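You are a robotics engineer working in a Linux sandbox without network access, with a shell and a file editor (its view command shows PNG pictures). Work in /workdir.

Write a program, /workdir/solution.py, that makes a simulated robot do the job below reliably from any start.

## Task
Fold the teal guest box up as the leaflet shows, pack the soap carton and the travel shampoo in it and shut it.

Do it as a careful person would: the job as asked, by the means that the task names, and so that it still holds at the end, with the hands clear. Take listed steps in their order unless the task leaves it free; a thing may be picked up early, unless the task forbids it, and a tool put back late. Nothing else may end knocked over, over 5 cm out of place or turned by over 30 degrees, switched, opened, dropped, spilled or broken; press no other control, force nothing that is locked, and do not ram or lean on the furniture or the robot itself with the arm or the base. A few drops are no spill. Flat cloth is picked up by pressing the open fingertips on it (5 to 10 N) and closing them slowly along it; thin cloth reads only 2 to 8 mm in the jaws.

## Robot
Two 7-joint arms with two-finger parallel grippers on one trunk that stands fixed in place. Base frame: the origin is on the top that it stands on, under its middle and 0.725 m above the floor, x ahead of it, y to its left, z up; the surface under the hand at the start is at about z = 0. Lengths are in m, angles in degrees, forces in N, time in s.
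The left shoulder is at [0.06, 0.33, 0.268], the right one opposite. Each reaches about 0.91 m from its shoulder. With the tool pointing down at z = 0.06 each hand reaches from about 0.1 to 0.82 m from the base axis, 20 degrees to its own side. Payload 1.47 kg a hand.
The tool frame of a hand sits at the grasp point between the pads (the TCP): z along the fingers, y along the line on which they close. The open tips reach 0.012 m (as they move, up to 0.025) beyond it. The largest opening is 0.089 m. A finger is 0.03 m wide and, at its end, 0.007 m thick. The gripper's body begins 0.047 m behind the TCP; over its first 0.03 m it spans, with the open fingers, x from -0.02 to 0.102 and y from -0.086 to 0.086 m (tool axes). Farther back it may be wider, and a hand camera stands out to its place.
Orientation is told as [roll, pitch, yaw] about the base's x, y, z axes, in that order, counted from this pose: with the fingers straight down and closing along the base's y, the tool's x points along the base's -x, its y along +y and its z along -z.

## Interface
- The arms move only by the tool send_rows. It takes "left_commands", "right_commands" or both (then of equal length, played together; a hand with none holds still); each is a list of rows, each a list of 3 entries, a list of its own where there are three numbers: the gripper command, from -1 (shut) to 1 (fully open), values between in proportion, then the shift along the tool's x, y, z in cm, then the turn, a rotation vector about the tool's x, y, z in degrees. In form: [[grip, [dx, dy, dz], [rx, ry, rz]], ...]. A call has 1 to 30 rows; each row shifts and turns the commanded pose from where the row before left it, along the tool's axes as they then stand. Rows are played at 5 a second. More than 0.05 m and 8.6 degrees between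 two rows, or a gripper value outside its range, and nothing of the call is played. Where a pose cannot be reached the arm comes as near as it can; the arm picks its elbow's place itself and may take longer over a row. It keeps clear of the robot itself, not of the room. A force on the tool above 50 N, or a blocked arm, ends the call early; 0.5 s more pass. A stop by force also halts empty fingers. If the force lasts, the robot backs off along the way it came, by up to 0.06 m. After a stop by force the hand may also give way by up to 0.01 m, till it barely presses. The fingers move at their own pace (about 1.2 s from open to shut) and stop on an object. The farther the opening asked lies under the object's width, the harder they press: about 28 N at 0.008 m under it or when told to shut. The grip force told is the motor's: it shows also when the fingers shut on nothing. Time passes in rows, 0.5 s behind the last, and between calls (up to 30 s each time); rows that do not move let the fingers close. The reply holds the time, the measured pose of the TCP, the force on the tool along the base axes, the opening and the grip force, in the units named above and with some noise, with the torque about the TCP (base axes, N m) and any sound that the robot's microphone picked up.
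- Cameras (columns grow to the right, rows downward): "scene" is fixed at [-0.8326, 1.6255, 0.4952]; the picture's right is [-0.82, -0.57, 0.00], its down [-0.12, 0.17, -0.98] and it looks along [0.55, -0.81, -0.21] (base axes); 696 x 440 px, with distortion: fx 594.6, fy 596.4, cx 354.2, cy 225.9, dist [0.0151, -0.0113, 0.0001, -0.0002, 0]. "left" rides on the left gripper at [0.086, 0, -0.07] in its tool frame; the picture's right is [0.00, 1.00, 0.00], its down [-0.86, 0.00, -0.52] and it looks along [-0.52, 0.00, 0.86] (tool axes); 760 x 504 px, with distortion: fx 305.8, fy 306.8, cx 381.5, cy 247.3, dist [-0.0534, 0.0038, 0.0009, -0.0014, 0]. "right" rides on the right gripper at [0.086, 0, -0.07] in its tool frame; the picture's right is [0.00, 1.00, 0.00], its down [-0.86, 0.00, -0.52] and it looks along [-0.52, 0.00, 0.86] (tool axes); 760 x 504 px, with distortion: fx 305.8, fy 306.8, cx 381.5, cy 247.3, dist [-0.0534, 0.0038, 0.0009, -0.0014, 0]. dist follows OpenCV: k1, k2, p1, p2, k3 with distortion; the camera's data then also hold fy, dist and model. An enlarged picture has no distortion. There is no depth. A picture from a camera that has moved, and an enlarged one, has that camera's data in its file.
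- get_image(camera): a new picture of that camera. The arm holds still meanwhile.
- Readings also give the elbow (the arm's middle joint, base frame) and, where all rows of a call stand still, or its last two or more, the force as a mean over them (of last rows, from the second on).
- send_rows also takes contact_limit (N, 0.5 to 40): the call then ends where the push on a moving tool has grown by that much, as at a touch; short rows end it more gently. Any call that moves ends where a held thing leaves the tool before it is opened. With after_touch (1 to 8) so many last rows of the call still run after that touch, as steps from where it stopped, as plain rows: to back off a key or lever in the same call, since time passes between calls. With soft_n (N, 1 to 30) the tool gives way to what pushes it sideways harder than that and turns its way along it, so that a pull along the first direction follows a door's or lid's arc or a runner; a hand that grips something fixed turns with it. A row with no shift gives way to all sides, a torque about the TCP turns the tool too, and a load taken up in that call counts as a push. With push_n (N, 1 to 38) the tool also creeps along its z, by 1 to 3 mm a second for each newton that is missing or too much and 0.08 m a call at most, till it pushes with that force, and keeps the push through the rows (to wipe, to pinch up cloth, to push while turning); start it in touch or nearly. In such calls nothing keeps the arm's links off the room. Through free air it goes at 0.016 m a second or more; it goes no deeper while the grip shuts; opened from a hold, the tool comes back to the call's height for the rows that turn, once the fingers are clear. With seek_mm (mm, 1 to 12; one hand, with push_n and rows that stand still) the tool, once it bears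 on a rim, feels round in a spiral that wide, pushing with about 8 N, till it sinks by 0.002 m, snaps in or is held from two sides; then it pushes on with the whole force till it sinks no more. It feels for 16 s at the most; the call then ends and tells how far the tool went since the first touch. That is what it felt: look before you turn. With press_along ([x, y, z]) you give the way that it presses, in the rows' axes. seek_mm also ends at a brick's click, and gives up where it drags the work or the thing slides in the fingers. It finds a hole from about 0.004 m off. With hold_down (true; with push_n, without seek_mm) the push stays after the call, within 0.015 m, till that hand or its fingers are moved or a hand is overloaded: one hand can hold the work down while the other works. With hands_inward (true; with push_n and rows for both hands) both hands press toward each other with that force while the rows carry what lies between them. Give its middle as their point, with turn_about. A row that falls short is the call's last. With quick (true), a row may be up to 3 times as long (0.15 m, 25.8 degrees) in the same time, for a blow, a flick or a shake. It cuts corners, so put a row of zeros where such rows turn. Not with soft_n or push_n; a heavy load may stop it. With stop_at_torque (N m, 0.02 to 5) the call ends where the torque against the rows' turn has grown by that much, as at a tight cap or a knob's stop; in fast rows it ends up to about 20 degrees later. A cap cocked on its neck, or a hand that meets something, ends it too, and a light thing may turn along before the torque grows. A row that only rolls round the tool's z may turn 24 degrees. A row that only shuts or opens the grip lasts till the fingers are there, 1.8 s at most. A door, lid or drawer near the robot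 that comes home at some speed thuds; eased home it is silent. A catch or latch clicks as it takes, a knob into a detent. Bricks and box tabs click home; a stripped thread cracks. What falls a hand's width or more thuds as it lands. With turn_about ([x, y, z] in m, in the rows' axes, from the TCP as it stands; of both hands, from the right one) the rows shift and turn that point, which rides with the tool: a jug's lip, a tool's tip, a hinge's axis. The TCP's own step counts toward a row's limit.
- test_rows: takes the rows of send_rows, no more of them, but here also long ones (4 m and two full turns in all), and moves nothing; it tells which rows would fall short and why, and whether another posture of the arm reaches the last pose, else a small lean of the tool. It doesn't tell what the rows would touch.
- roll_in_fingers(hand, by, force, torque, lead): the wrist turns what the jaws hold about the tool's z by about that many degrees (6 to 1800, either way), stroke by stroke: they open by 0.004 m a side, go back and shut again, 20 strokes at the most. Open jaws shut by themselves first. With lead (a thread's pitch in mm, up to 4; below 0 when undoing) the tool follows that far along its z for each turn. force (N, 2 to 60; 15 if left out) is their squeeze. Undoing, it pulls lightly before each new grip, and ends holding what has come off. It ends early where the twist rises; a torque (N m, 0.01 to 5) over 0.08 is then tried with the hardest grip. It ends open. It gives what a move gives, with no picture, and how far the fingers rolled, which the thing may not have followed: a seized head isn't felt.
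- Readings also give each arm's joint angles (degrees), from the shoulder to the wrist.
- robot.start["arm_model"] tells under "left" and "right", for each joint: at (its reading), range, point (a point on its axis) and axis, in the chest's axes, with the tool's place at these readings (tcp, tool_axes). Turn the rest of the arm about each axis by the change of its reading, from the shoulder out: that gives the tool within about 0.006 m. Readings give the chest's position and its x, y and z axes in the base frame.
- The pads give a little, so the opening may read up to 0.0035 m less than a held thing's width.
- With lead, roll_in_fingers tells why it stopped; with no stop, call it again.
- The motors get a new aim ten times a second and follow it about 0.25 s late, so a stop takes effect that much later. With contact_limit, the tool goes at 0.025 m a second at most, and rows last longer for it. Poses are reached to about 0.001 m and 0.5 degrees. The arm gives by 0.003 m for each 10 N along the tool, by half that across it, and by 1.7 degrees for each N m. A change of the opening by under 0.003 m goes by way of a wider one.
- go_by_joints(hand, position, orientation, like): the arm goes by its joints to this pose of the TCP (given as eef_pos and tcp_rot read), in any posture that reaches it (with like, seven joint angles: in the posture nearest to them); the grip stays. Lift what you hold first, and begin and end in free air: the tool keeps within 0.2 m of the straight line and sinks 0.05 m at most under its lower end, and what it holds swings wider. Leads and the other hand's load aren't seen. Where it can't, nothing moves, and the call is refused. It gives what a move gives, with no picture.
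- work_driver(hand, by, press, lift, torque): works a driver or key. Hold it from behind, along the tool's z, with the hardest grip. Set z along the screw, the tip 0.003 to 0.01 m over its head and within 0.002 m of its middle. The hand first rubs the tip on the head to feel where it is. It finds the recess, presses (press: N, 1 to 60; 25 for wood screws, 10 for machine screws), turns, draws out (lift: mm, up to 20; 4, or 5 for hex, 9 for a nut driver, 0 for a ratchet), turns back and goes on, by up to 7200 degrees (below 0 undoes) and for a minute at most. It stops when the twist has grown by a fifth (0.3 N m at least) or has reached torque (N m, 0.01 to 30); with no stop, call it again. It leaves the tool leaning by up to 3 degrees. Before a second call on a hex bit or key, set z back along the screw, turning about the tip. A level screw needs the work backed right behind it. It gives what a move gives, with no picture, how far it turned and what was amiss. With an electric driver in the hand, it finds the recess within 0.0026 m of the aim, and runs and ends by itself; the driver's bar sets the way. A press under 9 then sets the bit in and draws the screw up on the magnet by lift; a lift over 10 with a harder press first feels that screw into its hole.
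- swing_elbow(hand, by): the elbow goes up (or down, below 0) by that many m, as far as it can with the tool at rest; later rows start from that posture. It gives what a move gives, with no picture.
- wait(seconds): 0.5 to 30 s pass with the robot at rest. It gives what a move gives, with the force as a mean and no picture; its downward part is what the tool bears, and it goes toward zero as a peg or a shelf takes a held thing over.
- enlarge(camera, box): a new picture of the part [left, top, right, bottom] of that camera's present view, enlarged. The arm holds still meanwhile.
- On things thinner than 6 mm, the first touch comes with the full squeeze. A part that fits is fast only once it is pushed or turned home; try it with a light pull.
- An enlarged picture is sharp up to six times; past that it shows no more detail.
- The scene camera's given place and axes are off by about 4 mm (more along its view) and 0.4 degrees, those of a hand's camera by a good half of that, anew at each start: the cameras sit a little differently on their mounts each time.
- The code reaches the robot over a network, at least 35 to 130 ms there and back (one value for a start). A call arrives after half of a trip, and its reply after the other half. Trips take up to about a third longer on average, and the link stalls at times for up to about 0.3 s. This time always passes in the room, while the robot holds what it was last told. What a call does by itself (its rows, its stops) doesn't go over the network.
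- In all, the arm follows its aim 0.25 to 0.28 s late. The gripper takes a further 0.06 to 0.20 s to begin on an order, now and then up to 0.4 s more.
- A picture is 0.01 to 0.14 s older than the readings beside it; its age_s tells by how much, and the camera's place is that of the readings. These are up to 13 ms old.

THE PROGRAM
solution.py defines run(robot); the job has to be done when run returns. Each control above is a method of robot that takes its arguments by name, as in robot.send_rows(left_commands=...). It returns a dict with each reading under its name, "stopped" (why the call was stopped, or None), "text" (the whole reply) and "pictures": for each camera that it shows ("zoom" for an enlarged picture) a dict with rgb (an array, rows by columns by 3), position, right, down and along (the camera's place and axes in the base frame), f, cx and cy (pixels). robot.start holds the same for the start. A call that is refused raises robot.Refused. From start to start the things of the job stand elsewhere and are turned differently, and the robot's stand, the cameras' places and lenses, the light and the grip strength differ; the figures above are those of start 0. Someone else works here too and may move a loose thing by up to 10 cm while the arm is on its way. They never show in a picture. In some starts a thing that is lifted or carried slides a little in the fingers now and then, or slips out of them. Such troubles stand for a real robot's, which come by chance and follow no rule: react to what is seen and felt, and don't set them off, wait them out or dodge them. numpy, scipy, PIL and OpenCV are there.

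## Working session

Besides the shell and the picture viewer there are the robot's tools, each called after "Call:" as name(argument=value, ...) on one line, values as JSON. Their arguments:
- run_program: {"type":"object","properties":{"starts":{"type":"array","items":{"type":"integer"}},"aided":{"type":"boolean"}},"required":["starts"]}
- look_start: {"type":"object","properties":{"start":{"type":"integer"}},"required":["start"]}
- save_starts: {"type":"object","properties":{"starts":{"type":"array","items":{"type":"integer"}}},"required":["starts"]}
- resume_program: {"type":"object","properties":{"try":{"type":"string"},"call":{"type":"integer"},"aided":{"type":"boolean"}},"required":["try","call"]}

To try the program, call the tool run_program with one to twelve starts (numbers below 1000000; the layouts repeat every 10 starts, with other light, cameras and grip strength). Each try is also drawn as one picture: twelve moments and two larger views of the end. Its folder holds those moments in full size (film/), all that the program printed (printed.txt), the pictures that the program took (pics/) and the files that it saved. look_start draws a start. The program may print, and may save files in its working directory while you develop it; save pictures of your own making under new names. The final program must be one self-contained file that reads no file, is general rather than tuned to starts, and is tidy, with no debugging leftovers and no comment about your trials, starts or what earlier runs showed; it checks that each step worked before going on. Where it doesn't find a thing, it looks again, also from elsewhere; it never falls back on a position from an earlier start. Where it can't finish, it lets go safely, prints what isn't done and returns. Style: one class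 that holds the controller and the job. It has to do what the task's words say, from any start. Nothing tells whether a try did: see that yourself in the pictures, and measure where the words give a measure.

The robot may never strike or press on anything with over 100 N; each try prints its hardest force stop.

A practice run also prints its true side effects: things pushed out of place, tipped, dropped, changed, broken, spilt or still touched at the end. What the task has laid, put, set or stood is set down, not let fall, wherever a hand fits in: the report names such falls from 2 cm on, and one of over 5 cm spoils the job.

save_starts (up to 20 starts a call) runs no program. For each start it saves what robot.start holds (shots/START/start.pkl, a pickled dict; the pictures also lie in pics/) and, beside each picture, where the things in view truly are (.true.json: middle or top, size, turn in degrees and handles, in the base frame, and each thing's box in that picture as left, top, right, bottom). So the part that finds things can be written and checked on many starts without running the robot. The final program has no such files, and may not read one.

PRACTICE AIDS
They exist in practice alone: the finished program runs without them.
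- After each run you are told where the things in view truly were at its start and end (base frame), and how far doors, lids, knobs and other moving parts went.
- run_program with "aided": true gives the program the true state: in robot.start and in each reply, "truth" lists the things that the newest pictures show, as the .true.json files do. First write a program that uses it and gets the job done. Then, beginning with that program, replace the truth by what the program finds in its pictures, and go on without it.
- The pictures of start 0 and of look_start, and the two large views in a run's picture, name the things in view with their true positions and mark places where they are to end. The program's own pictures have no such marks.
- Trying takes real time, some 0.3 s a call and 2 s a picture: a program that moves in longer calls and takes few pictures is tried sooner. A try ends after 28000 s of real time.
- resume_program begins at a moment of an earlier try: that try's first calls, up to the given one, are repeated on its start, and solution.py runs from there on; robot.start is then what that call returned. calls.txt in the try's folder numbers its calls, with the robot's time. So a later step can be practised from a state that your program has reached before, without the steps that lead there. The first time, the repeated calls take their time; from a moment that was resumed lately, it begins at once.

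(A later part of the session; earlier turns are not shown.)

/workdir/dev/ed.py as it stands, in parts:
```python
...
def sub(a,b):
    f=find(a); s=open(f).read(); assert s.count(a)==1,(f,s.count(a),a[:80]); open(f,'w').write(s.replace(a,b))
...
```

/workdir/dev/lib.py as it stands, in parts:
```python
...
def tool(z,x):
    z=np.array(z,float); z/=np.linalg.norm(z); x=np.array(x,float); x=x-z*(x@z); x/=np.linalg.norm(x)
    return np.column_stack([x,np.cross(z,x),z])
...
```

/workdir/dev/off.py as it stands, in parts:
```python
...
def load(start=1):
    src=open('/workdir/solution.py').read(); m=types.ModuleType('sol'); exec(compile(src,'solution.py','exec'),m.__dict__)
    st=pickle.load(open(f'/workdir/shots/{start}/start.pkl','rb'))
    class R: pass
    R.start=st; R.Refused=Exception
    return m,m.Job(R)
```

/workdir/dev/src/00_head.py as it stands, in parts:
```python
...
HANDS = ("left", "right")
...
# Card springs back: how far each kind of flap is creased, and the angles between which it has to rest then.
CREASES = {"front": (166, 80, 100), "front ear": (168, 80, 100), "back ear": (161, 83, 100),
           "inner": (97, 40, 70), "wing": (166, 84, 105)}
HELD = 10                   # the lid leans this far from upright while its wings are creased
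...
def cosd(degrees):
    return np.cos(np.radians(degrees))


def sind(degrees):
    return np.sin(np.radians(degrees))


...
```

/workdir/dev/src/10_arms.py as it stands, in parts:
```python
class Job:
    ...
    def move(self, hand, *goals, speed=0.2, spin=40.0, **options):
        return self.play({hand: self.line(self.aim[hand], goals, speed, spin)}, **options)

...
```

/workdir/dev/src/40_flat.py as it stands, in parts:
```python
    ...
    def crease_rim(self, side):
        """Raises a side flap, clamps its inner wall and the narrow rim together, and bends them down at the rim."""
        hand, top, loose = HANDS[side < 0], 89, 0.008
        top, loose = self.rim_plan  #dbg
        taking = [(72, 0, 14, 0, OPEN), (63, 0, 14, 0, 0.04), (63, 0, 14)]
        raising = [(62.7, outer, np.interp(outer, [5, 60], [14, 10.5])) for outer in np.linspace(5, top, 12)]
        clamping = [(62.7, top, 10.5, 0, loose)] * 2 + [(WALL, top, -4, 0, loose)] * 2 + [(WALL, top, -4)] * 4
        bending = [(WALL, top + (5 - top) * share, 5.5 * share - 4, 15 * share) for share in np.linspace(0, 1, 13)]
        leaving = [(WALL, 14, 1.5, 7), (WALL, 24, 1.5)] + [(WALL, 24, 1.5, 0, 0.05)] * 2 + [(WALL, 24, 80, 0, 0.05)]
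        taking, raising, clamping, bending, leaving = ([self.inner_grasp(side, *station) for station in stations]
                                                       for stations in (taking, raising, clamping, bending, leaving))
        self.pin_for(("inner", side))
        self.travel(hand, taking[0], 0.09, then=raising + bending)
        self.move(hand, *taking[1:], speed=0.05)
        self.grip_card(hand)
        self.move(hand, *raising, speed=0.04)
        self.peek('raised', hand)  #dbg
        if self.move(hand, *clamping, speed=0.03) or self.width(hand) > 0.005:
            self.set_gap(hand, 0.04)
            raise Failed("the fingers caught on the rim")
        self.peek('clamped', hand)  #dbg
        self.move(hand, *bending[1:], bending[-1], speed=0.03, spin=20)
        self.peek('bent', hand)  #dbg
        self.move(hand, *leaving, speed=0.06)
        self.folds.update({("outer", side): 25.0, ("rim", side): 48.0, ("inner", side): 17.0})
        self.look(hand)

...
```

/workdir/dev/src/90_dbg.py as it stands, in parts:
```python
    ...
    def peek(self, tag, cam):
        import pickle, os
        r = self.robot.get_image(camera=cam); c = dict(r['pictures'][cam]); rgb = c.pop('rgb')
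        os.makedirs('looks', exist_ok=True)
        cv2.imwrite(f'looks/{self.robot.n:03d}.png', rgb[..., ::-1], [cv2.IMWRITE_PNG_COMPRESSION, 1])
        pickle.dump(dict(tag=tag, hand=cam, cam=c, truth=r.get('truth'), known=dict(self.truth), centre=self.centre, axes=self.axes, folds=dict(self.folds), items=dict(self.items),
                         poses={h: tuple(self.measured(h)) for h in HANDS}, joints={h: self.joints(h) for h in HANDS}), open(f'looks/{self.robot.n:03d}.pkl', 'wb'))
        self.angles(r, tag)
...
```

```bash
cd /workdir; cat dev/src/50_walls.py dev/src/60_items.py dev/src/70_lid.py dev/src/80_job.py
```

```text
    # ------------------------------------------------------------------ setting up the walls

    def ear_grasp(self, side, wall, lean, camera):
        """A pinch on a back ear with the back wall at the angle `wall` and the hand leaning forward."""
        tip = self.on_panel(("back ear", side), [side * 114.5, 85.3, CARD / 2], folds={"back": wall, ("back ear", side): 90}).tip
        return Pose(tip, turn(self.axes[:, 0], lean) @ tool(camera * self.axes[:, 1]), 0.0)

    def raise_back(self, side):
        """Swings the back wall up by its ears, hand over hand. The hand opposite `side` keeps hold."""
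        first, second = HANDS[side < 0], HANDS[side > 0]
        start = np.clip(self.folds["back"], 0, 40)
        lower = [self.ear_grasp(side, wall, wall - 5, 1) for wall in np.linspace(start, 45, 10)]
        upper = [self.ear_grasp(-side, wall, wall - 63, -1) for wall in np.linspace(45, 90, 10)]
        self.make_room(first, self.at(0, 0))
        self.pinch(first, lower[0], lower, gap=0.035)
        self.move(first, *lower[1:], spin=20)
        self.folds.update(back=45.0, lid=-50.0)
        self.pinch(second, upper[0], upper, gap=0.035)
        self.let_go(first)
        self.rise(first, 0.12)
        self.move(second, *upper[1:], spin=20)
        self.folds.update(back=89.0, lid=-40.0)

    def straddle(self, side, outer, lean, gap):
        """A pose over a side wall, given the outer fingertip's place (u, z) and the lean outward."""
        half = 500 * gap
        tip = self.at(side * (outer[0] - half * cosd(lean)), 0, outer[1] + half * sind(lean))
        return Pose(tip, turn(self.axes[:, 1], side * lean) @ tool(-self.axes[:, 1]), gap)

    def side_grasp(self, side, gap):
        """Low over a finished side wall."""
        return self.straddle(side, (HALF_U - 2.35, 12), 0, 0.0)._replace(gap=gap)

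    def roll_side(self, side):
        """One finger raises the outer wall; the other rolls the inner wall over and strokes it down into its slots."""
        hand, lean, raising = HANDS[side < 0], 46, []
        for angle in np.linspace(self.folds["outer", side] - 4, 89, 14):
            slope, below = max(angle, 90 - lean), np.interp(angle, [25, 60], [7, 10])
            u = HALF_U + WALL * cosd(angle) - below * cosd(slope) + 1.2
            z = WALL * sind(angle) - below * sind(slope)
            raising.append(self.straddle(side, (u, max(z, 8)), lean, OPEN))
        beside = raising[0]._replace(tip=raising[0].tip + side * self.axes[:, 0] * 0.016)
        closing = [self.straddle(side, (92.5, z), tilt, gap) for z, tilt, gap in (
            (49, lean, 0.048), (49, 22, 0.044), (43, 0, 0.039), (32, 0, 0.026), (22, 0, 0.02), (12, 0, 0.02))
            for _ in range(3)]
        self.travel(hand, beside, beside.tip[2] + 0.08, then=raising + closing)
        self.peek('beside', hand)  #dbg
        self.move(hand, *raising, *closing[:3], speed=0.04, spin=20)
        self.peek('outer up', hand)  #dbg
        if self.move(hand, *closing[3:], speed=0.03, spin=20, contact_limit=25):
            return self.let_go(hand, 0.06)
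        loose, tight = self.side_grasp(side, 0.012), self.side_grasp(side, 0.0055)
        self.move(hand, *[loose] * 3, *[tight] * 4, speed=0.03)
        self.centre = self.centre + self.axes[:, 0] * (self.axes[:, 0] @ (self.measured(hand).tip - tight.tip))
        self.peek('shut', hand)  #dbg
        self.move(hand, *[loose] * 2, *[lifted(loose, 0.01)] * 2, *[lifted(tight, 0.01)] * 3, speed=0.03)
        self.move(hand, lifted(tight, -0.002), speed=0.012)
        self.peek('pulled', hand)  #dbg
        self.folds.update({("outer", side): 90.0, ("rim", side): 90.0, ("inner", side): 90.0})
        self.let_go(hand, 0.03)

    def press_rim(self, side):
        """Open fingers press a side wall's tabs home; they stay there and hold the box."""
        hand = HANDS[side < 0]
        above = Pose(self.at(side * 88, 0, 68), tool(side * self.axes[:, 0]), 0.06)
        self.travel(hand, above, 0.08)
        self.move(hand, *[lifted(above, -0.015)] * 3, speed=0.015)
        self.peek('pressed', hand)  #dbg

    def lock_side(self, side):
        hand = HANDS[side < 0]
        for _ in range(2):
            clicks = self.clicks
            self.roll_side(side)
            self.look(hand)
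            if self.side_angle(side) > 255:
                self.press_rim(side)
                if self.clicks > clicks:
                    return self.locked.append(side)
        raise Failed("the tabs of a side wall did not click home")

    def lock_walls(self):
        if self.locked:
            self.press_rim(self.locked[0])
        else:
            self.raise_back(self.roomy_side)
            self.lock_side(self.roomy_side)
            self.let_go(HANDS[self.roomy_side > 0])
        self.lock_side(-self.locked[0])
        self.play({hand: self.line(self.aim[hand], [self.shifted(hand, Z * 0.05)]) for hand in HANDS})
        self.look(HANDS[self.roomy_side < 0])

    def set_up_walls(self):
        self.repeat(self.lock_walls, lambda: len(self.locked) == 2, "the side walls do not lock")
    # ------------------------------------------------------------------ soap and shampoo

    def item_grasp(self, name, camera, lean):
        """A grasp across an item's width with the camera over one end, the hand leaning towards an end."""
        centre, yaw = self.items[name]
        along = turn(Z, yaw) @ X
        tip = centre + along * 0.02 * np.sign(lean) * (abs(lean) >= 30)
        height = 0.011 if lean == 0 else 0.003 + FINGER / 2 * abs(sind(lean))
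        return Pose(np.r_[tip[:2], height], turn(np.cross(Z, along), lean) @ tool(camera * along), ITEMS[name][1] + 0.026)

    def easiest_grasp(self, name):
        """The hand, and the camera's end and the lean as `item_grasp` takes them."""
        ways = [(hand, camera, lean) for hand in HANDS for camera in (1, -1) for lean in (0, 15, -15, 30, -30, 42, -42, 52, -52)]
        across = {hand: np.linalg.norm((self.items[name][0] - self.shoulder(hand))[:2]) for hand in HANDS}
        plans = []
        for way in sorted(ways, key=lambda way: abs(way[2]) + 100 * across[way[0]] + 100 * ((name, way) in self.no_good)):
            hand, grasp = way[0], self.item_grasp(name, *way[1:])
            poses = [drawn_back(grasp, 0.08), grasp]
            merit = min(0.7 - across[hand], *(self.body_clearance(pose) - 0.012 for pose in poses))
            if merit > -0.015:
                merit = min(merit, 0.004 - self.best_posture(hand, poses)[0])
            else:
                merit -= 1
            if merit > -0.03:
                self.make_room(hand, grasp.tip)
                merit -= 0.5 * (not all(self.reachable(hand, pose) for pose in poses))
            self.log('   <way', name, way, round(merit, 3))  #dbg
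            plans.append((merit - 0.05 * ((name, way) in self.no_good), way))
            if plans[-1][0] > 0:
                break
        return max(plans)[1]

    def pick(self, name):
        """Lifts an item. Returns the hand, the grasp and its lean."""
        hand, camera, lean = self.easiest_grasp(name)
        grasp = self.item_grasp(name, camera, lean)
        self.log('   <pick', name, hand, camera, lean)  #dbg
        self.make_room(hand, grasp.tip)
        try:
            self.travel(hand, drawn_back(grasp, 0.08), 0.1, then=[grasp])
        except Failed:
            self.no_good.append((name, (hand, camera, lean)))
            raise
        self.check_item(hand, name)
        grasp = self.item_grasp(name, camera, lean)
        self.move(hand, drawn_back(grasp, 0.045), grasp, speed=0.08)
        self.set_gap(hand, ITEMS[name][1] - 0.01)
        self.move(hand, lifted(drawn_back(self.aim[hand], 0.04), 0.01), speed=0.1)
        self.check_held(hand, name)
        return hand, grasp, lean

    def check_held(self, hand, name):
        if self.width(hand) < ITEMS[name][1] - 0.007:
            raise Failed(f"the {name} is not in the fingers")

    def set_down(self, name, hand, pose, height):
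        """Carries the held item at `height` to where the hand's pose is `pose`, and lets go once it stands."""
        pose = pose._replace(gap=self.aim[hand].gap)
        self.make_room(hand, pose.tip)
        self.travel(hand, lifted(pose, height - pose.tip[2]), height, then=[pose])
        self.check_held(hand, name)
        self.peek('held', hand)  #dbg
        self.touch_down(hand, floor=pose.tip[2] - 0.004, speed=0.025)
        if self.measured(hand).tip[2] > pose.tip[2] + 0.008:
            raise Failed(f"the {name} met something on its way down")
        self.set_gap(hand, ITEMS[name][1] + 0.006)
        self.items[name] = np.r_[pose.tip[:2], ITEMS[name][2] / 2], heading(pose.axes[:, 0])
        self.rise(hand, 0.1)
        self.look(hand)

    def put_aside(self, name, hand, grasp):
        """Sets the held item down beside the work place, where nothing else lies."""
        taken = [(corner, 0.07) for corner in self.centre + self.corners() @ self.axes.T]
        taken += [(spot, 0.09) for spot in self.flat_spots()]
        taken += [(self.items[other][0], 0.14) for other in ITEMS if other != name]
        plans = []
        for y in np.arange(0.345, max(0.35, self.room[hand] - 0.1), 0.06):
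            for bearing in (90, -90, 50, -50):
                x = 0.06 + np.sqrt(max(0.23 ** 2 - (y - 0.33) ** 2, 0.0)) - 0.015 * cosd(bearing)
                place = np.array([x, SIDE[hand] * y, grasp.tip[2]])
                pose = Pose(place, turn(Z, bearing - heading(grasp.axes[:, 0])) @ grasp.axes, grasp.gap)
                free = min(np.linalg.norm((place - spot)[:2]) - margin for spot, margin in taken)
                crowding = self.best_posture(hand, [lifted(pose, 0.05), pose, lifted(pose, 0.09)])[0]
                plans.append((min(free, 0.0) - max(crowding, 0.0) - 0.02 * y - 0.005 * cosd(bearing), pose))
        self.set_down(name, hand, max(plans, key=lambda plan: plan[0])[1], 0.06)

    def in_the_way(self, name):
        return abs(self.items[name][0][1]) < 0.33

    def clear_place(self):
        for name in ITEMS:
            self.repeat(lambda: self.put_aside(name, *self.pick(name)[:2]), lambda: not self.in_the_way(name),
                        f"the {name} could not be put aside")

    def packed(self, name):
        u, v, _ = 1000 * self.axes.T @ (self.items[name][0] - self.centre)
        return abs(u) < 60 and abs(v) < 30

    def pack_one(self, name):
        hand, grasp, lean = self.pick(name)
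        if lean:
            return self.put_aside(name, hand, grasp)
        others = [self.axes[:, 0] @ (self.items[other][0] - self.centre) for other in ITEMS if self.packed(other)]
        side = -np.sign(others[0]) if others else SIDE[hand]
        place = self.at(side * (55 - 500 * ITEMS[name][1]), 1.5, CARD + 1000 * grasp.tip[2])
        self.set_down(name, hand, Pose(place, tool(-self.axes[:, 1]), 0.0), 0.09)

    def pack(self):
        for name in ITEMS:
            self.repeat(lambda: self.pack_one(name), lambda: self.packed(name), f"the {name} could not be packed", tries=5)

    # ------------------------------------------------------------------ the lid

    def lid_lean(self):
        """How far the lid leans forward from upright."""
        return self.folds["back"] + self.folds["lid"] - 90

    def leaning(self, lean, tuck=0.0):
        return {"lid": 90 - self.folds["back"] + lean, "tuck": tuck}

    def tuck_grasp(self, side, lean=HELD, tuck=0.0):
        outward = 10 if self.room[HANDS[side < 0]] > 0.55 else 5
        axes = tool(side * X, -Y * cosd(outward) - side * X * sind(outward))
        return self.on_panel("tuck", [side * 57, 259, CARD / 2], axes, self.leaning(lean, tuck))

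    def take_lid(self, side):
        """A finger behind the tuck flap's edge stands the lid up; then the hand pinches the flap."""
        hand, grasp, poses = HANDS[side < 0], self.tuck_grasp(side), []
        for lean in np.linspace(min(self.lid_lean(), -10) - 7, 0, 8):
            gap = np.interp(lean, [-25, 0], [OPEN, 0.03])
            along = side * np.interp(lean, [-40, 0], [0 if self.room[hand] < 0.55 else 45, 45])
            edge = self.on_panel("tuck", [along, 284, 0], folds=self.leaning(lean)).tip
            poses.append(Pose(edge - self.axes[:, 1] * gap / 2 - Z * 0.023, tool(side * self.axes[:, 0]), gap))
        poses.append(grasp._replace(gap=0.02))
        self.make_room(hand, poses[0].tip, grasp.tip)
        self.travel(hand, poses[0], poses[0].tip[2] + 0.05, then=poses)
        self.move(hand, *poses[1:], speed=0.06)
        self.grip_card(hand)
        self.folds.update(self.leaning(HELD))

    def sweep_wing(self, name, angle):
        """Creases a wing of the held lid right round against it; past square the hand turns with it."""
        side, poses = name[1], []
        hand, hinge = HANDS[side < 0], self.on_panel("lid", [side * 82.5, 192, CARD / 2])
        outward, up, forward = (hinge.axes * [side, 1, 1]).T
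        for reached in np.linspace(min(self.folds[name], 70) - 15, angle, 18):
            along = outward * cosd(reached) + forward * sind(reached)
            normal = outward * sind(reached) - forward * cosd(reached)
            axes = tool(outward if reached < 90 else normal, -up)
            poses.append(Pose(hinge.tip + (30 * along + stand_off(normal @ axes[:, :2]) * normal) / 1000, axes, 0.0))
        outside = Pose(hinge.tip + outward * 0.06 + forward * 0.03, poses[0].axes, 0.0)
        self.travel(hand, poses[0], 0.18, then=poses)
        self.move(hand, *poses[1:], speed=0.06, spin=30)
        self.peek('swept', hand)  #dbg
        back = [pose for pose in poses[-2::-1] if np.dot(pose.axes[:, 0], outward) < 0.999]
        self.move(hand, *back, outside, speed=0.06, spin=30)
        self.rise(hand, 0.18)
        self.folds[name] = springs_back_to(angle)
        self.look(hand)

    def crease_lid_flaps(self):
        side = self.roomy_side
        first, second = HANDS[side < 0], HANDS[side > 0]
        self.overview(first)
        self.take_lid(side)
        self.crease_till_it_stays(("wing", -side), self.sweep_wing)
        top = 100
        top = self.tuck_top  #dbg
        creasing = [self.tuck_grasp(-side, -5 - 43 * share, top * share) for share in np.linspace(0, 1, 12)]
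        self.pinch(second, self.tuck_grasp(-side), creasing, gap=0.035)
        self.let_go(first)
        self.crease_till_it_stays(("wing", side), self.sweep_wing)
        self.move(second, creasing[0], speed=0.06, spin=20)
        self.folds.update(self.leaning(-5))
        front = Pose(self.on_panel("front", [side * 58, -103, CARD / 2]).tip, tool(-side * self.axes[:, 0]), 0.0)
        centre, yaw = np.array([CLOSING[0], side * CLOSING[1], 0.0]), 90 + side * CLOSING[2]
        turning = self.carried_poses(front, centre, yaw)[0]
        self.pinch(first, front, turning, gap=0.03)
        self.move(second, *creasing[1:], creasing[-1], creasing[-1], speed=0.06, spin=20)
        self.peek('tuck', second); self.peek('tuck', first)  #dbg
        rest = springs_back_to(top)
        self.move(second, self.tuck_grasp(-side, -30, 75), self.tuck_grasp(-side, -12, rest), speed=0.06, spin=20)
        self.let_go(second, 0.05)
        self.folds.update(self.leaning(-11, rest))
        self.travel(second, Pose(np.array([0.3, -side * 0.22, 0.24]), tool(X), 0.08), 0.24)
        self.move(first, *turning, lifted(turning[-1], -0.001), speed=0.06, spin=25)
        self.set_frame(centre, yaw)
        self.let_go(first, 0.03)
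        self.look(second)

    def lid_presser(self, lean):
        """One fingertip on the lid's back; once the lid is low, the other stands behind the box and backs it."""
        along, back = np.interp(lean, [0, AJAR, 92], [95, 72, 80]), np.interp(lean, [-20, AJAR, 92], [15, 99.3 - AJAR, 8.5])
        axes = turn(self.axes[:, 0], -back) @ tool(self.axes[:, 0] * np.sign(self.axes[0, 0]))
        touch = self.on_panel("lid", [0, 116.3 + along, 0], folds=self.leaning(lean)).tip
        return Pose(touch + axes[:, 1] * np.sign(axes[:, 1] @ self.axes[:, 1]) * 0.04, axes, 0.08)

    def from_the_front(self, point):
        """Open fingers that lean away from the box's front, their near corners either side of `point`."""
        axes = turn(self.axes[:, 0], 28) @ tool(-self.axes[:, 1])
        return Pose(point + axes[:, 0] * FINGER / 2, axes, 0.06)

    def shut_lid(self):
        """One hand lowers the lid; the other keeps the box from sliding and then bends the tuck flap in."""
        pusher, presser = HANDS[self.roomy_side < 0], HANDS[self.roomy_side > 0]
        stop = self.from_the_front(self.on_panel("front", [0, -100, -2.5]).tip)
        aside = self.from_the_front(self.at(0, -105, 42))
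        high = self.from_the_front(self.at(0, -105, 135))
        self.travel(pusher, high, 0.12, then=[aside, stop, aside])
        self.check_box(pusher)
        stop = self.from_the_front(self.on_panel("front", [0, -100, -2.5]).tip)
        self.move(pusher, aside, stop, speed=0.08)
        lowering = [self.lid_presser(lean) for lean in np.linspace(self.lid_lean() - 14, AJAR, 14)]
        self.travel(presser, lowering[0], 0.23, then=lowering + [self.lid_presser(92)])
        self.move(presser, *lowering[1:], speed=0.06, spin=20)
        self.peek('ajar', presser)  #dbg
        self.move(pusher, aside, high, speed=0.08)
        self.folds.update(self.leaning(AJAR, self.folds["tuck"]))
        self.look(pusher)
        bending = [self.from_the_front(self.on_panel("tuck", [0, 274, 0], folds=self.leaning(AJAR, tuck)).tip)
                   for tuck in np.linspace(self.folds["tuck"] - 20, self.tuck_in, 14)]
        self.move(pusher, *bending[:8], speed=0.04); self.peek('bending', presser); bending = bending[8:]  #dbg
        self.move(pusher, *bending, speed=0.04)
        self.peek('bent', presser); self.peek('bent', pusher)  #dbg
        self.move(presser, *[self.lid_presser(lean) for lean in (62, 65, 68)], speed=0.03, spin=15)
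        self.peek('entered', presser)  #dbg
        self.move(pusher, self.shifted(pusher, -self.axes[:, 1] * 0.05 + Z * 0.015), high, speed=0.06)
        self.peek('released', pusher)  #dbg
        self.move(presser, *[self.lid_presser(lean) for lean in (76, 82, 87, self.lid_in, self.lid_in)], speed=0.025, spin=15)
        self.peek('pressed', pusher)  #dbg
        self.move(presser, self.shifted(presser, self.axes[:, 1] * 0.004 + Z * 0.02), speed=0.03)
        self.rise(presser, 0.16)
        self.folds.update(self.leaning(90, 90))
        self.look(pusher)
        self.look(presser)
    # ------------------------------------------------------------------ the job

    def repeat(self, action, done, trouble, tries=3):
        """Does `action` till `done()` holds, and stands back for a new look after each mishap."""
        for _ in range(tries):
            if done():
                return
            try:
                action()
            except Failed as mishap:
                print(f"Trying again: {mishap}.")
                self.recover()
        if not done():
            raise GiveUp(trouble)

    def recover(self):
        for hand in HANDS:
            self.resync(hand)
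            if 0.0008 < self.width(hand) < 0.01:
                self.set_gap(hand, 0.035)
            self.rise(hand, 0.1)

    def steps(self):
        return [("find the box, the soap and the shampoo", self.survey),
                ("clear the work place", self.clear_place),
                ("crease the front wall", self.crease_front_wall),
                ("crease the front ears", self.crease_front_ears),
                ("crease the back ears and the inner walls", self.crease_side_flaps),
                ("set up and lock the walls", self.set_up_walls),
                ("pack the soap and the shampoo", self.pack),
                ("crease the lid's flaps", self.crease_lid_flaps),
                ("shut the lid", self.shut_lid)]
```

```bash
cd /workdir; cat dev/src/90_dbg.py dev/e.py dev/build.py dev/ed.py dev/lg.sh dev/lid.sh; ls runs/040_start2 runs/040_start2/looks | head -80; for r in 034 035 036 037 038 039 040; do echo $r $(ls runs/${r}_*/looks/*.png 2>/dev/null | wc -l) $(ls runs/${r}_*/looks/*.pkl 2>/dev/null | wc -l); done; ls /tmp/*.py; ls shots shots/0
```

```text
    # ---- dev only
    def dbg_init(self):
        import time, pickle
        np.set_printoptions(precision=4, suppress=True, linewidth=200)
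        self.t0 = time.time(); self.shots = []; self.truth = {}; self.verbose = True
        self.scene = self.robot.start.get('pictures', {}).get('scene'); self.press = ''
        job = self
        class Count:
            def __init__(s, r): s.r = r; s.start = r.start; s.Refused = r.Refused; s.n = 0
            def __getattr__(s, k):
                f = getattr(s.r, k)
                def g(**kw):
                    s.n += 1; r = f(**kw); job.note(r); return r
                return g
        self.robot = Count(self.robot); self.note(self.robot.start)
    def note(self, r):
        if 'clock' not in r: return
        for t in r.get('truth', []): self.truth[t['name'].replace('teal guest box ', '')] = t
        for l in r.get('text', '').split('\n'):
            if l.startswith('hardest press') and l != self.press: self.press = l; print('!!!!', l)
    def dbg_row(self, paths, options):
        import time, sys
        f = sys._getframe(1); names = []
        while f and len(names) < 3:
            if f.f_code.co_name not in ('play', 'move', '<lambda>', 'run'): names.append(f.f_code.co_name)
            f = f.f_back
            if f and f.f_code.co_name == 'run': break
        for h in paths:
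            m = self.measured(h, self.aim[h].gap); e = 1000 * (m.tip - self.aim[h].tip)
            ea = np.degrees(np.linalg.norm(Rotation.from_matrix(m.axes.T @ self.aim[h].axes).as_rotvec()))
            loc = '' if self.centre is None else np.round(1000 * self.axes.T @ (m.tip - self.centre), 1)
            c = self.crowding(h, self.joints(h))
            o = OTHER[h]; fo = self.force(o); fo = f" O={fo.round().astype(int)}" if len(paths) == 1 and np.linalg.norm(fo) > 2.5 else ''
            self.log(f"[{self.robot.n} {self.reply['clock']:.0f}s] {'<'.join(names)} {h[0]} p={m.tip.round(3)} b={loc} e={e.round(1)}/{ea:.0f} F={self.reply[h+'_ft_force']} w={1000*self.width(h):.1f}" + fo
                  + (f" CROWD{c.argmax()}={c.max():.3f}" if c.max() > 0.004 and c.argmax() < 9 else '') + f" j={self.joints(h).round().astype(int)}" , (self.reply['stopped'] or '').replace('the force on the tool changed by as much as was asked', 'touch').split(';')[0].split('(the read')[0][11:90],
                  *[l for l in self.reply['text'].split('\n') if any(w in l for w in ('sound', 'short', 'heard', 'click'))])
    def log(self, *a):
        t = ' '.join(str(x) for x in a)
        with open('log.txt', 'a') as f: f.write(t + '\n')
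        if '<test' not in t and ('blocked' in t or 'short' in t or 'its limit' in t or 'click' in t): print(t[:50], t[-70:])
    def true_box(self):
        if FAKE: return
        t = self.truth['teal guest box']; self.set_frame(t['centre'], t['yaw'])
        for k, n in (('soap', 'soap carton'), ('shampoo', 'travel shampoo')):
            if n in self.truth: self.items[k] = np.array(self.truth[n]['centre']), self.truth[n]['yaw']
        names = {'front wall': 'front', 'back wall': 'back', 'lid': 'lid', 'tuck flap': 'tuck'}
        for w, s in (('left', -1), ('right', 1)):
            for a, b in (('front ear',) * 2, ('back ear',) * 2, ('outer wall', 'outer'), ('wall top', 'rim'), ('inner wall', 'inner'), ('lid wing', 'wing')): names[w + ' ' + a] = (b, s)
        for n, k in names.items():
            if n in self.truth: self.folds[k] = self.truth[n]['now']
    def look(self, hand):
        import sys
        f = sys._getframe(1); tag = f.f_code.co_name
        if tag in ('check_box', 'check_item', 'overview'): tag += '<' + f.f_back.f_code.co_name
        self.peek(tag, hand); self.true_box()
    def peek(self, tag, cam):
        import pickle, os
        r = self.robot.get_image(camera=cam); c = dict(r['pictures'][cam]); rgb = c.pop('rgb')
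        os.makedirs('looks', exist_ok=True)
        cv2.imwrite(f'looks/{self.robot.n:03d}.png', rgb[..., ::-1], [cv2.IMWRITE_PNG_COMPRESSION, 1])
        pickle.dump(dict(tag=tag, hand=cam, cam=c, truth=r.get('truth'), known=dict(self.truth), centre=self.centre, axes=self.axes, folds=dict(self.folds), items=dict(self.items),
                         poses={h: tuple(self.measured(h)) for h in HANDS}, joints={h: self.joints(h) for h in HANDS}), open(f'looks/{self.robot.n:03d}.pkl', 'wb'))
        self.angles(r, tag)
    def angles(self, r, tag=''):
        o = []
        for t in sorted(r.get('truth', []), key=lambda t: t['name']):
            n = t['name'].split()
            if 'now' in t and abs(t['now']) > 1.5: o.append(''.join(w[0] for w in n[3:]).upper() + ('g' if n[-1] == 'wing' else '') + f"={t['now']:.0f}")
            if t['name'] == 'teal guest box': o.insert(0, f"box={t['centre']} yaw={t['yaw']} tilt={t['tilt']}")
        self.log(f'   <{self.robot.n}> {tag}:', ' '.join(o))
import os, re, sys, traceback
def variants(j, start):
    global CLOSING
    top, loose, j.tuck_top, j.tuck_in, j.lid_in = {
        7: (89, 8, 100, 106, 92), 17: (92, 8, 108, 110, 94), 27: (86, 7, 100, 102, 92), 37: (89, 10, 92, 106, 95),
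        2: (89, 8, 100, 110, 95), 22: (92, 9, 105, 106, 92)}.get(start, (89, 8, 100, 106, 93))
    j.rim_plan = top, loose / 1000
    if os.environ.get('CLOSING'): CLOSING = eval(os.environ['CLOSING'])
def run(robot):
    m = re.search(r'start(\d+)', os.getcwd()); start = int(m[1]) if m else 0
    CREASES['front'] = (166, 76, 100)
    CREASES['front ear'] = (168, 70, 100); CREASES['wing'] = (166, 75, 100); CREASES['back ear'] = (161, 78, 100)
    CREASES['inner'] = (97, 30, 80)
    j = Job(robot); j.true_box(); variants(j, start)
    try:
        for what, f in j.steps():
            f(); j.log('   <%d> DONE' % j.robot.n, what); last = what
    except Exception as e:
        j.log(traceback.format_exc()); print('FAILED', what, j.robot.n, repr(e))
#!/usr/bin/env python3
"""build.py main.py : dev build;  build.py --final : final build"""
import sys,glob,os
os.chdir('/workdir')
final=sys.argv[1]=='--final'
out=''
for f in sorted(glob.glob('dev/src/[0-8]*.py')): out+=open(f).read()
if final:
    out=''.join(l for l in out.splitlines(True) if not l.rstrip().endswith('#dbg'))
    out=out.rstrip('\n')+'\n\n\ndef run(robot):\n    Job(robot).do()\n'
else:
    out+=open('dev/src/90_dbg.py').read()+'\nFAKE = False\n'+open(sys.argv[1]).read()
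open('solution.py','w').write(out); compile(out,'solution.py','exec'); print(len(out.splitlines()),'lines')
import glob
def find(a):
    fs=[f for f in sorted(glob.glob('/workdir/dev/src/*.py')) if a in open(f).read()]
    assert len(fs)==1,(fs,a[:80]); return fs[0]
def sub(a,b):
    f=find(a); s=open(f).read(); assert s.count(a)==1,(f,s.count(a),a[:80]); open(f,'w').write(s.replace(a,b))
def between(a,b,new):
    """replace from start of a up to (not including) b; b=None -> end of file"""
    f=find(a); s=open(f).read(); i=s.index(a); j=len(s) if b is None else s.index(b,i+1); open(f,'w').write(s[:i]+new+s[j:])
#!/bin/bash
# lg.sh RUN FROM TO [grep -v pattern]; env J=1 keeps joints, P=1 keeps p
L=/workdir/runs/$1/log.txt
awk -v a=$2 -v b=$3 '{s=$0; if(s ~ /^ *[\[<][0-9]/){sub(/^ *[\[<]/,"",s); n=s+0} if(n>=a&&n<=b)print}' $L | if [ -z "$P" ]; then sed 's/p=\[[^]]*\] //'; else sed 's/ b=\[[^]]*\]//'; fi | if [ -z "$J" ]; then sed 's/ j=\[[^]]*\]//'; else cat; fi | sed 's/<once//; s/<repeat//; s/<set_up_walls//; s/^\[\([0-9]*\) [0-9]*s\]/\1/; s/  */ /g; s/, /,/g; s/\[ /[/g; s/ \]/]/g' | grep -v "${4:-ZZZ}" | cut -c1-${W:-170}
#!/bin/bash
# lid.sh RUN_start : log of the lid stage from the tuck creasing on
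n=$(grep "> tuck:" /workdir/runs/$1/log.txt | head -1 | sed 's/.*<\([0-9]*\)>.*/\1/')
W=400 /workdir/dev/lg.sh $1 $n 9999 "true_up\|rise<\|<route\|park\|DONE" | sed 's/ [LR][BF]E=[0-9]*//g; s/ [LR]IW=[0-9]*//g; s/ [LR]OW=[0-9]*//g; s/ [LR]WT=[0-9]*//g; s/ [LR]LWg=[0-9]*//g; s/<crease_lid_flaps//; s/crease_lid_flaps//; s/<*shut_lid//; s/,0.001\] yaw=/]/; s/ tilt=0//; s/ e=[^F]*F/ F/; s/ w=[0-9.]*//' | cut -c1-${W:-110}
runs/040_start2:
calls.txt
film.png
log.txt
looks
printed.txt
solution.py

runs/040_start2/looks:
004.pkl
004.png
005.pkl
005.png
009.pkl
009.png
010.pkl
010.png
013.pkl
013.png
019.pkl
019.png
029.pkl
029.png
037.pkl
037.png
041.pkl
041.png
044.pkl
044.png
064.pkl
064.png
067.pkl
067.png
078.pkl
078.png
085.pkl
085.png
089.pkl
089.png
095.pkl
095.png
101.pkl
101.png
106.pkl
106.png
114.pkl
114.png
121.pkl
121.png
123.pkl
123.png
150.pkl
150.png
153.pkl
153.png
155.pkl
155.png
174.pkl
174.png
177.pkl
177.png
179.pkl
179.png
198.pkl
198.png
201.pkl
201.png
209.pkl
209.png
216.pkl
216.png
219.pkl
219.png
236.pkl
236.png
239.pkl
239.png
245.pkl
245.png
247.pkl
034 520 520
035 216 216
036 653 653
037 712 712
038 279 279
039 851 851
040 902 902
/tmp/e1.py
/tmp/g.py
/tmp/m.py
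/tmp/rr.py
/tmp/scan.py
/tmp/side.py
/tmp/t.py
/tmp/t1.py
/tmp/t2.py
/tmp/t3.py
/tmp/v1.py
shots:
0
1
2
3
4
5
6
7
8
9

shots/0:
pics
start.pkl
```

```bash
cd /workdir; for s in 7 17 27 37 2 22 1 6 3; do echo "== $s"; awk '/DONE pack/{f=1} f' runs/040_start$s/log.txt | grep -E "swept|> sweep_wing" | sed 's/.*> \([a-z_]*\):.* BW=\([0-9]*\).* L=\([-0-9]*\)/\1 BW=\2 L=\3/' | sed 's/ [LR][BF]E=[0-9]*//g; s/ [LR]IW=[0-9]*//g; s/ [LR]OW=[0-9]*//g; s/ [LR]WT=[0-9]*//g' | tr '\n' ';'; echo; done; cat dev/fake.py; cat dev/cam.py dev/off.py
```

```text
== 7
swept BW=90 L=10;   <363> sweep_wing: box=[0.294, -0.001, 0.001] yaw=90.0 tilt=0 LLWg=83 L=11;swept BW=89 L=10 RLWg=163;   <379> sweep_wing: box=[0.295, 0.0, 0.001] yaw=90.0 tilt=0 LLWg=83 L=10 RLWg=84;
== 17
swept BW=87 L=12;   <337> sweep_wing: box=[0.293, 0.006, 0.001] yaw=91.0 tilt=0 LLWg=84 L=13;swept BW=86 L=14 RLWg=161;   <350> sweep_wing: box=[0.293, 0.006, 0.001] yaw=91.0 tilt=0 LLWg=84 L=14 RLWg=83;
== 27
swept BW=88 L=10 TF=2;   <347> sweep_wing: box=[0.292, 0.005, 0.001] yaw=90.0 tilt=0 LLWg=84 L=10 TF=2;swept BW=87 L=13 RLWg=159;   <360> sweep_wing: box=[0.292, 0.005, 0.001] yaw=90.0 tilt=0 LLWg=84 L=14 RLWg=82;
== 37
swept BW=88 L=12;   <333> sweep_wing: box=[0.293, -0.001, 0.001] yaw=89.0 tilt=0 LLWg=84 L=12;swept BW=87 L=13 RLWg=162;   <347> sweep_wing: box=[0.293, 0.0, 0.001] yaw=90.0 tilt=0 LLWg=84 L=13 RLWg=84;
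== 2
swept BW=89 L=11;   <441> sweep_wing: box=[0.29, 0.025, 0.001] yaw=88.0 tilt=0 LLWg=85 L=11;swept BW=88 L=10 RLWg=163 TF=2;   <455> sweep_wing: box=[0.292, 0.026, 0.001] yaw=88.0 tilt=0 LLWg=85 L=11 RLWg=85;
== 22
swept BW=88 L=12;   <384> sweep_wing: box=[0.293, 0.023, 0.001] yaw=89.0 tilt=0 LLWg=84 L=13;swept BW=88 L=12 RLWg=163;   <400> sweep_wing: box=[0.292, 0.024, 0.001] yaw=89.0 tilt=0 LLWg=84 L=12 RLWg=85;
== 1
swept BW=88 L=10;   <428> sweep_wing: box=[0.289, 0.026, 0.001] yaw=94.0 tilt=0 LLWg=85 L=11;swept BW=88 L=10 RLWg=162 TF=2;   <444> sweep_wing: box=[0.292, 0.026, 0.001] yaw=94.0 tilt=0 LLWg=85 L=10 RLWg=84 TF=2;
== 6
swept BW=88 L=11 RLWg=162;   <397> sweep_wing: box=[0.281, -0.027, 0.001] yaw=88.0 tilt=0 L=12 RLWg=84;swept BW=88 L=10 RLWg=84 TF=2;   <412> sweep_wing: box=[0.284, -0.027, 0.001] yaw=88.0 tilt=0 LLWg=86 L=11 RLWg=84;
== 3
swept BW=88 L=11 RLWg=162;   <411> sweep_wing: box=[0.296, -0.022, 0.001] yaw=92.0 tilt=0 L=12 RLWg=85;swept BW=88 L=10 RLWg=85 TF=2;   <426> sweep_wing: box=[0.299, -0.022, 0.001] yaw=92.0 tilt=0 LLWg=85 L=11 RLWg=85;
"""Kinematic stand-in: runs solution.py on predictions only; reports crowding, hand clearance."""
import pickle,sys,types,os,json,glob,time,numpy as np
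from scipy.spatial.transform import Rotation as Rot
def truth(start):
    seen={}
    for f in glob.glob(f'/workdir/shots/{start}/pics/*.true.json'):
        d=json.load(open(f))
        for t in d.get('things',d): seen[t['name']]=t
    seen.setdefault('travel shampoo',dict(centre=[0.084,-0.207,0.011],yaw=169.))
    return seen
# hand outline boxes in tool frame from the shut tip: (x0,x1,y,z0,z1)
def hand_points(pose,m):
    g=pose.gap/2; t=m.tcp_of(pose); P=[]
    for x0,x1,y,z0,z1 in ((-15,15,1000*g+12,-17,20),(-15,15,52+760*g,-52,-37),(-21,21,50,-90,-52),(-37,37,45,-150,-90),(75,110,25,-102,-62),(-58,-35,22,-122,-75),(-43,43,43,-290,-150)):
        for x in np.linspace(x0,x1,4):
            for yy in np.linspace(-y,y,6):
                for z in np.linspace(z0,z1,3 if z1-z0<70 else 7):
                    k=min(1,y/np.hypot(x,yy)) if z1<=-90 and x0==-x1 else 1; P.append((x*k,yy*k,z))
    return t+np.array(P)/1000@pose.axes.T
class Fake:
    Refused=type('Refused',(Exception,),{})
    def __init__(s,start,m):
        s.start=pickle.load(open(f'/workdir/shots/{start}/start.pkl','rb')); s.m=m; s.t=0; s.k=None; s.notes={}
        s.k=m.Job(s); s.q={h:s.k.joints(h) for h in m.HANDS}; s.p={h:s.k.measured(h) for h in m.HANDS}; s.w={h:s.p[h].gap for h in m.HANDS}
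    def where(s):
        f=sys._getframe(); n=[]
        while f:
            if f.f_code.co_filename=='solution.py' and f.f_code.co_name not in('play','move','g','run','once','repeat','<lambda>','crease_till_it_stays','by_joints'): n.append(f.f_code.co_name)
            f=f.f_back
        return '<'.join(n[:3])
    def note(s,k,v):
        k=(s.where(),k); s.notes[k]=max(s.notes.get(k,-9),v)
    def check(s,h):
        c=s.k.crowding(h,s.q[h])
        if c.max()>0.008: s.note(f'{h[0]} crowd{c.argmax()}',c.max())
        e=np.linalg.norm(s.k.chain(h,s.q[h])[0]-s.m.tcp_of(s.p[h]))
        if e>0.004: s.note(f'{h[0]} miss',e)
        if np.linalg.norm(s.p['left'].tip-s.p['right'].tip)<0.3:
            from scipy.spatial import cKDTree
            d=cKDTree(hand_points(s.p['left'],s.m)).query(hand_points(s.p['right'],s.m))[0].min()
            if d<0.016: s.note('hands -dist',-d)
    def reply(s,stopped=None):
        r=dict(s.start); r['stopped']=stopped; r['text']='heard: click' if 'press_rim' in s.where() else ''; r['clock']=s.t
        for h in s.m.HANDS:
            r[h+'_eef_pos']=s.m.tcp_of(s.p[h]); r[h+'_tcp_rot']=Rot.from_matrix(s.p[h].axes@s.m.tool(-s.m.X).T).as_euler('xyz',degrees=True)
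            w=s.p[h].gap; r[h+'_gripper_width']=0.002 if w<0.001 else w+0.008 if w in(0.042,0.032) or abs(w-0.042)<1e-6 or abs(w-0.032)<1e-6 else w
            r[h+'_joint angles']=s.q[h]; r[h+'_ft_force']=np.zeros(3)
        if s.where().startswith('hold_down'):
            for h in s.m.HANDS: r[h+'_ft_force']=np.array([0,0,16.])
        if 'press_against' in s.where():
            f=sys._getframe()
            while f.f_code.co_name!='press_against': f=f.f_back
            if f.f_locals['gone']>0.006: r[f.f_locals['hand']+'_ft_force']=-7*f.f_locals['direction']
        return r
    def send_rows(s,**kw):
        n=max(len(kw.get(h+'_commands',[])) for h in s.m.HANDS); assert 1<=n<=30
        for i in range(n):
            for h in s.m.HANDS:
                if h+'_commands' in kw:
                    g,d,r=kw[h+'_commands'][i]; assert np.linalg.norm(d)<=5 and np.linalg.norm(r)<=8.6,(d,r,s.where())
                    p=s.p[h]; tcp=s.m.tcp_of(p)+p.axes@np.array(d)/100; ax=p.axes@Rot.from_rotvec(r,degrees=True).as_matrix(); gap=(g+1)/2*s.m.OPEN
                    s.p[h]=s.m.Pose(tcp+ax[:,2]*s.m.finger_length(gap),ax,gap); s.q[h]=s.k.solve(h,s.q[h],s.p[h],3); s.check(h)
        s.t+=0.2*n+0.65; return s.reply()
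    def swing_elbow(s,hand,by):
        s.q[hand]=s.k.best_posture(hand,[s.p[hand],s.m.lifted(s.p[hand],0.1)])[1]; s.t+=2; return s.reply()
    def test_rows(s,**kw): return {'text':'ok'}
    def go_by_joints(s,hand,position,orientation,like):
        ax=Rot.from_euler('xyz',orientation,degrees=True).as_matrix()@s.m.tool(-s.m.X); gap=s.p[hand].gap; z0=s.p[hand].tip[2]
        goal=s.m.Pose(np.array(position)+ax[:,2]*s.m.finger_length(gap),ax,gap); q1=s.k.solve(hand,np.array(like),goal,6); q0=s.q[hand]
        for a in np.linspace(0,1,8)[1:]:
            s.q[hand]=q0+a*(q1-q0); t,f,_,_=s.k.chain(hand,s.q[hand]); s.p[hand]=s.m.Pose(t+f[:,2]*s.m.finger_length(gap),f,gap); s.check(hand)
            dip=min(z0,goal.tip[2])-s.p[hand].tip[2]
            if dip>0.012: s.note(hand[0]+' dip',dip)
        s.p[hand]=goal; s.t+=1+np.abs(q1-q0).max()/50; return s.reply()
def go(start):
    m=types.ModuleType('sol'); exec(compile(open('/workdir/solution.py').read(),'solution.py','exec'),m.__dict__); m.FAKE=True
    m.Job.peek=lambda *a:None; m.Job.look=lambda *a:None; m.CREASES['inner']=(97,30,80)
    os.makedirs(f'/tmp/fake{start}',exist_ok=True); os.chdir(f'/tmp/fake{start}'); open('log.txt','w')
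    r=Fake(start,m); j=m.Job(r); m.variants(j,start); T=truth(start); j.set_frame(T['teal guest box']['centre'],T['teal guest box']['yaw'])
    j.items={k:(np.array(T[n]['centre']),T[n]['yaw']) for k,n in(('soap','soap carton'),('shampoo','travel shampoo'))}
    if hasattr(j,'survey_poses'): j.survey=lambda:None
    out=[]
    steps=j.steps()
    if os.environ.get('LID'):
        j.survey(); j.set_frame((0.29,j.work_y),90); j.folds.update({k:90. for k in j.folds if k!='floor'}); j.folds.update({'front':84.,'back':84.,'lid':-39.,'tuck':0.,('wing',1):0.,('wing',-1):0.}); steps=steps[-2:]
    for what,f in steps:
        t0=time.process_time()
        try: f()
        except m.GiveUp as e: print('GIVEUP',what,e); break
        out.append(f'{r.t:.0f}')
    print(f'== {start} t=',' '.join(out),'calls',j.robot.n)
    print('  ',' '.join(l.strip() for l in open('log.txt') if '<carry' in l[:12] or '<pick' in l[:12]), 'drags',sum('touch_down<drag' in l for l in open('log.txt')))
    for (w,k),v in r.notes.items():
        if abs(v)>float(os.environ.get('TH',0.012)) or 'hands' in k: print('    ',w,k,f'{v:.3f}')
if __name__=='__main__':
    for a in sys.argv[1:]: go(int(a))
import numpy as np, cv2
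def project(c,P):
    P=np.asarray(P,float); d=P-np.array(c['position'])
    z=d@np.array(c['along']); x=d@np.array(c['right'])/z; y=d@np.array(c['down'])/z
    k=c.get('dist')
    if k is not None:
        r2=x*x+y*y; g=1+k[0]*r2+k[1]*r2**2+k[4]*r2**3
        x,y=x*g+2*k[2]*x*y+k[3]*(r2+2*x*x), y*g+k[2]*(r2+2*y*y)+2*k[3]*x*y
    return np.stack([c['f']*x+c['cx'],c.get('fy',c['f'])*y+c['cy']],-1)
def rectify(c,centre,yaw,ext,res,z=0.002):
    u=np.arange(ext[0],ext[1],res); v=np.arange(ext[3],ext[2],-res)
    U,V=np.meshgrid(u,v); a=np.radians(yaw)
    P=np.stack([centre[0]+U*np.cos(a)-V*np.sin(a),centre[1]+U*np.sin(a)+V*np.cos(a),U*0+z],-1)
    q=project(c,P).astype(np.float32)
    return cv2.remap(c['rgb'],q[...,0],q[...,1],cv2.INTER_LINEAR)
import pickle,sys,types,os,numpy as np
def load(start=1):
    src=open('/workdir/solution.py').read(); m=types.ModuleType('sol'); exec(compile(src,'solution.py','exec'),m.__dict__)
    st=pickle.load(open(f'/workdir/shots/{start}/start.pkl','rb'))
    class R: pass
    R.start=st; R.Refused=Exception
    return m,m.Job(R)
```

```bash
cd /workdir/dev; python3 - <<'EOF'
from ed import *
sub('"inner": (97, 40, 70), "wing": (166, 84, 105)}','"inner": (97, 30, 80), "wing": (179, 78, 115)}')
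sub('CREASES = {"front": (166, 80, 100), "front ear": (168, 80, 100), "back ear": (161, 83, 100),','CREASES = {"front": (166, 75, 100), "front ear": (168, 68, 100), "back ear": (161, 74, 100),')
sub('''            axes = tool(outward if reached < 90 else normal, -up)
''','''            away = np.interp(reached, [90, 140], [0, 10])
            axes = tool(outward if reached < 90 else normal, -up * cosd(away) - forward * sind(away))
''')
sub('''        hand, lean, raising = HANDS[side < 0], 46, []
        for angle in np.linspace(self.folds["outer", side] - 4, 89, 14):
            slope, below = max(angle, 90 - lean), np.interp(angle, [25, 60], [7, 10])''','''        hand, lean, raising = HANDS[side < 0], 52, []
        for angle in np.linspace(self.folds["outer", side] - 3, 89, 14):
            slope, below = max(angle, 90 - lean), np.interp(angle, [25, 60], [6, 10])''')
sub('(49, lean, 0.048), (49, 22, 0.044)','(49, 46, 0.048), (49, 22, 0.044)')
sub("        top, loose = self.rim_plan  #dbg\n","")
sub("        top = self.tuck_top  #dbg\n","")
sub("        top = 100\n","        top = 103\n")
sub("self.folds[\"tuck\"] - 20, self.tuck_in, 14)]","self.folds[\"tuck\"] - 20, 108, 14)]")
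sub("(76, 82, 87, self.lid_in, self.lid_in)","(76, 82, 87, 93, 93)")
sub("        self.move(pusher, *bending[:8], speed=0.04); self.peek('bending', presser); bending = bending[8:]  #dbg\n","")
EOF
cat sheet.py; cd ..; python3 - <<'EOF'
import pickle,glob
for f in sorted(glob.glob('runs/040_start3/looks/*.pkl')):
    d=pickle.load(open(f,'rb')); print(f[-7:-4],d['hand'][0],d['tag'],end=' | ')
EOF
```

```text
"""sheet.py RUN out.png n1 n2 ... : hand-camera looks side by side"""
import sys,cv2,numpy as np,pickle
run=sys.argv[1]; ims=[]
for n in sys.argv[3:]:
    r,n=(n.split(':') if ':' in n else (run,n))
    im=cv2.imread(f'/workdir/runs/{r}/looks/{int(n):03d}.png'); d=pickle.load(open(f'/workdir/runs/{r}/looks/{int(n):03d}.pkl','rb'))
    cv2.putText(im,f"{r[4:]} {n} {d['tag']} {d['hand']}",(5,20),0,0.6,(0,0,255),2); ims.append(im)
c=2 if len(ims)<=4 else 3
while len(ims)%c: ims.append(0*ims[0])
s=np.vstack([np.hstack(ims[i:i+c]) for i in range(0,len(ims),c)])
if s.shape[1]>1600: s=cv2.resize(s,None,fx=1600/s.shape[1],fy=1600/s.shape[1],interpolation=cv2.INTER_AREA)
cv2.imwrite(sys.argv[2],s)
005 l survey | 006 r survey | 012 l survey | 013 r survey | 017 r survey | 039 r check_item<pick | 045 r held | 050 r set_down | 057 l check_box<fold_flap | 074 r pushed | 078 l fold_flap | 085 l check_box<pinch | 092 l carry | 098 r check_box<fold_flap | 120 l pushed | 123 r fold_flap | 133 l check_box<pinch | 140 l carry | 146 r check_box<pinch | 154 l swept | 160 r sweep_front_ear | 165 l check_box<pinch | 172 r swept | 179 l sweep_front_ear | 182 l check_box<fold_flap | 199 r pushed | 203 l fold_flap | 205 l check_box<fold_flap | 224 r pushed | 228 l fold_flap | 236 l raised | 238 l clamped | 240 l bent | 242 l crease_rim | 246 r check_box<fold_flap | 254 l pushed | 258 r fold_flap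 | 260 r check_box<fold_flap | 277 l pushed | 280 r fold_flap | 286 r raised | 288 r clamped | 290 r bent | 292 r crease_rim | 298 r check_box<pinch | 305 l check_box<pinch | 315 r beside | 317 r outer up | 322 r shut | 326 r pulled | 329 r lock_side | 333 r pressed | 339 l beside | 341 l outer up | 345 l shut | 348 l pulled | 351 l lock_side | 355 l pressed | 358 r lock_walls | 363 r check_item<pick | 370 r held | 374 r set_down | 380 r check_item<pick | 387 r held | 392 r set_down | 396 r overview<crease_lid_flaps | 407 l swept | 411 l sweep_wing | 416 l check_box<pinch | 423 r swept | 426 r sweep_wing | 430 r check_box<pinch | 434 l tuck | 435 r tuck | 445 l crease_lid_flaps | 449 r check_box<shut_lid | 453 l ajar | 455 r shut_lid | 457 l bending | 459 l bent | 460 r bent | 462 l entered | 464 r released | 466 r pressed | 470 r shut_lid | 471 l shut_lid | 
```

```bash
cd /workdir; python3 dev/sheet.py 040_start3 /tmp/a.png 5 6 12 13 17 39 50 57 78; python3 dev/sheet.py 040_start3 /tmp/b.png 85 92 98 123 146 160 182 228 242
```

```text
(no output)
```

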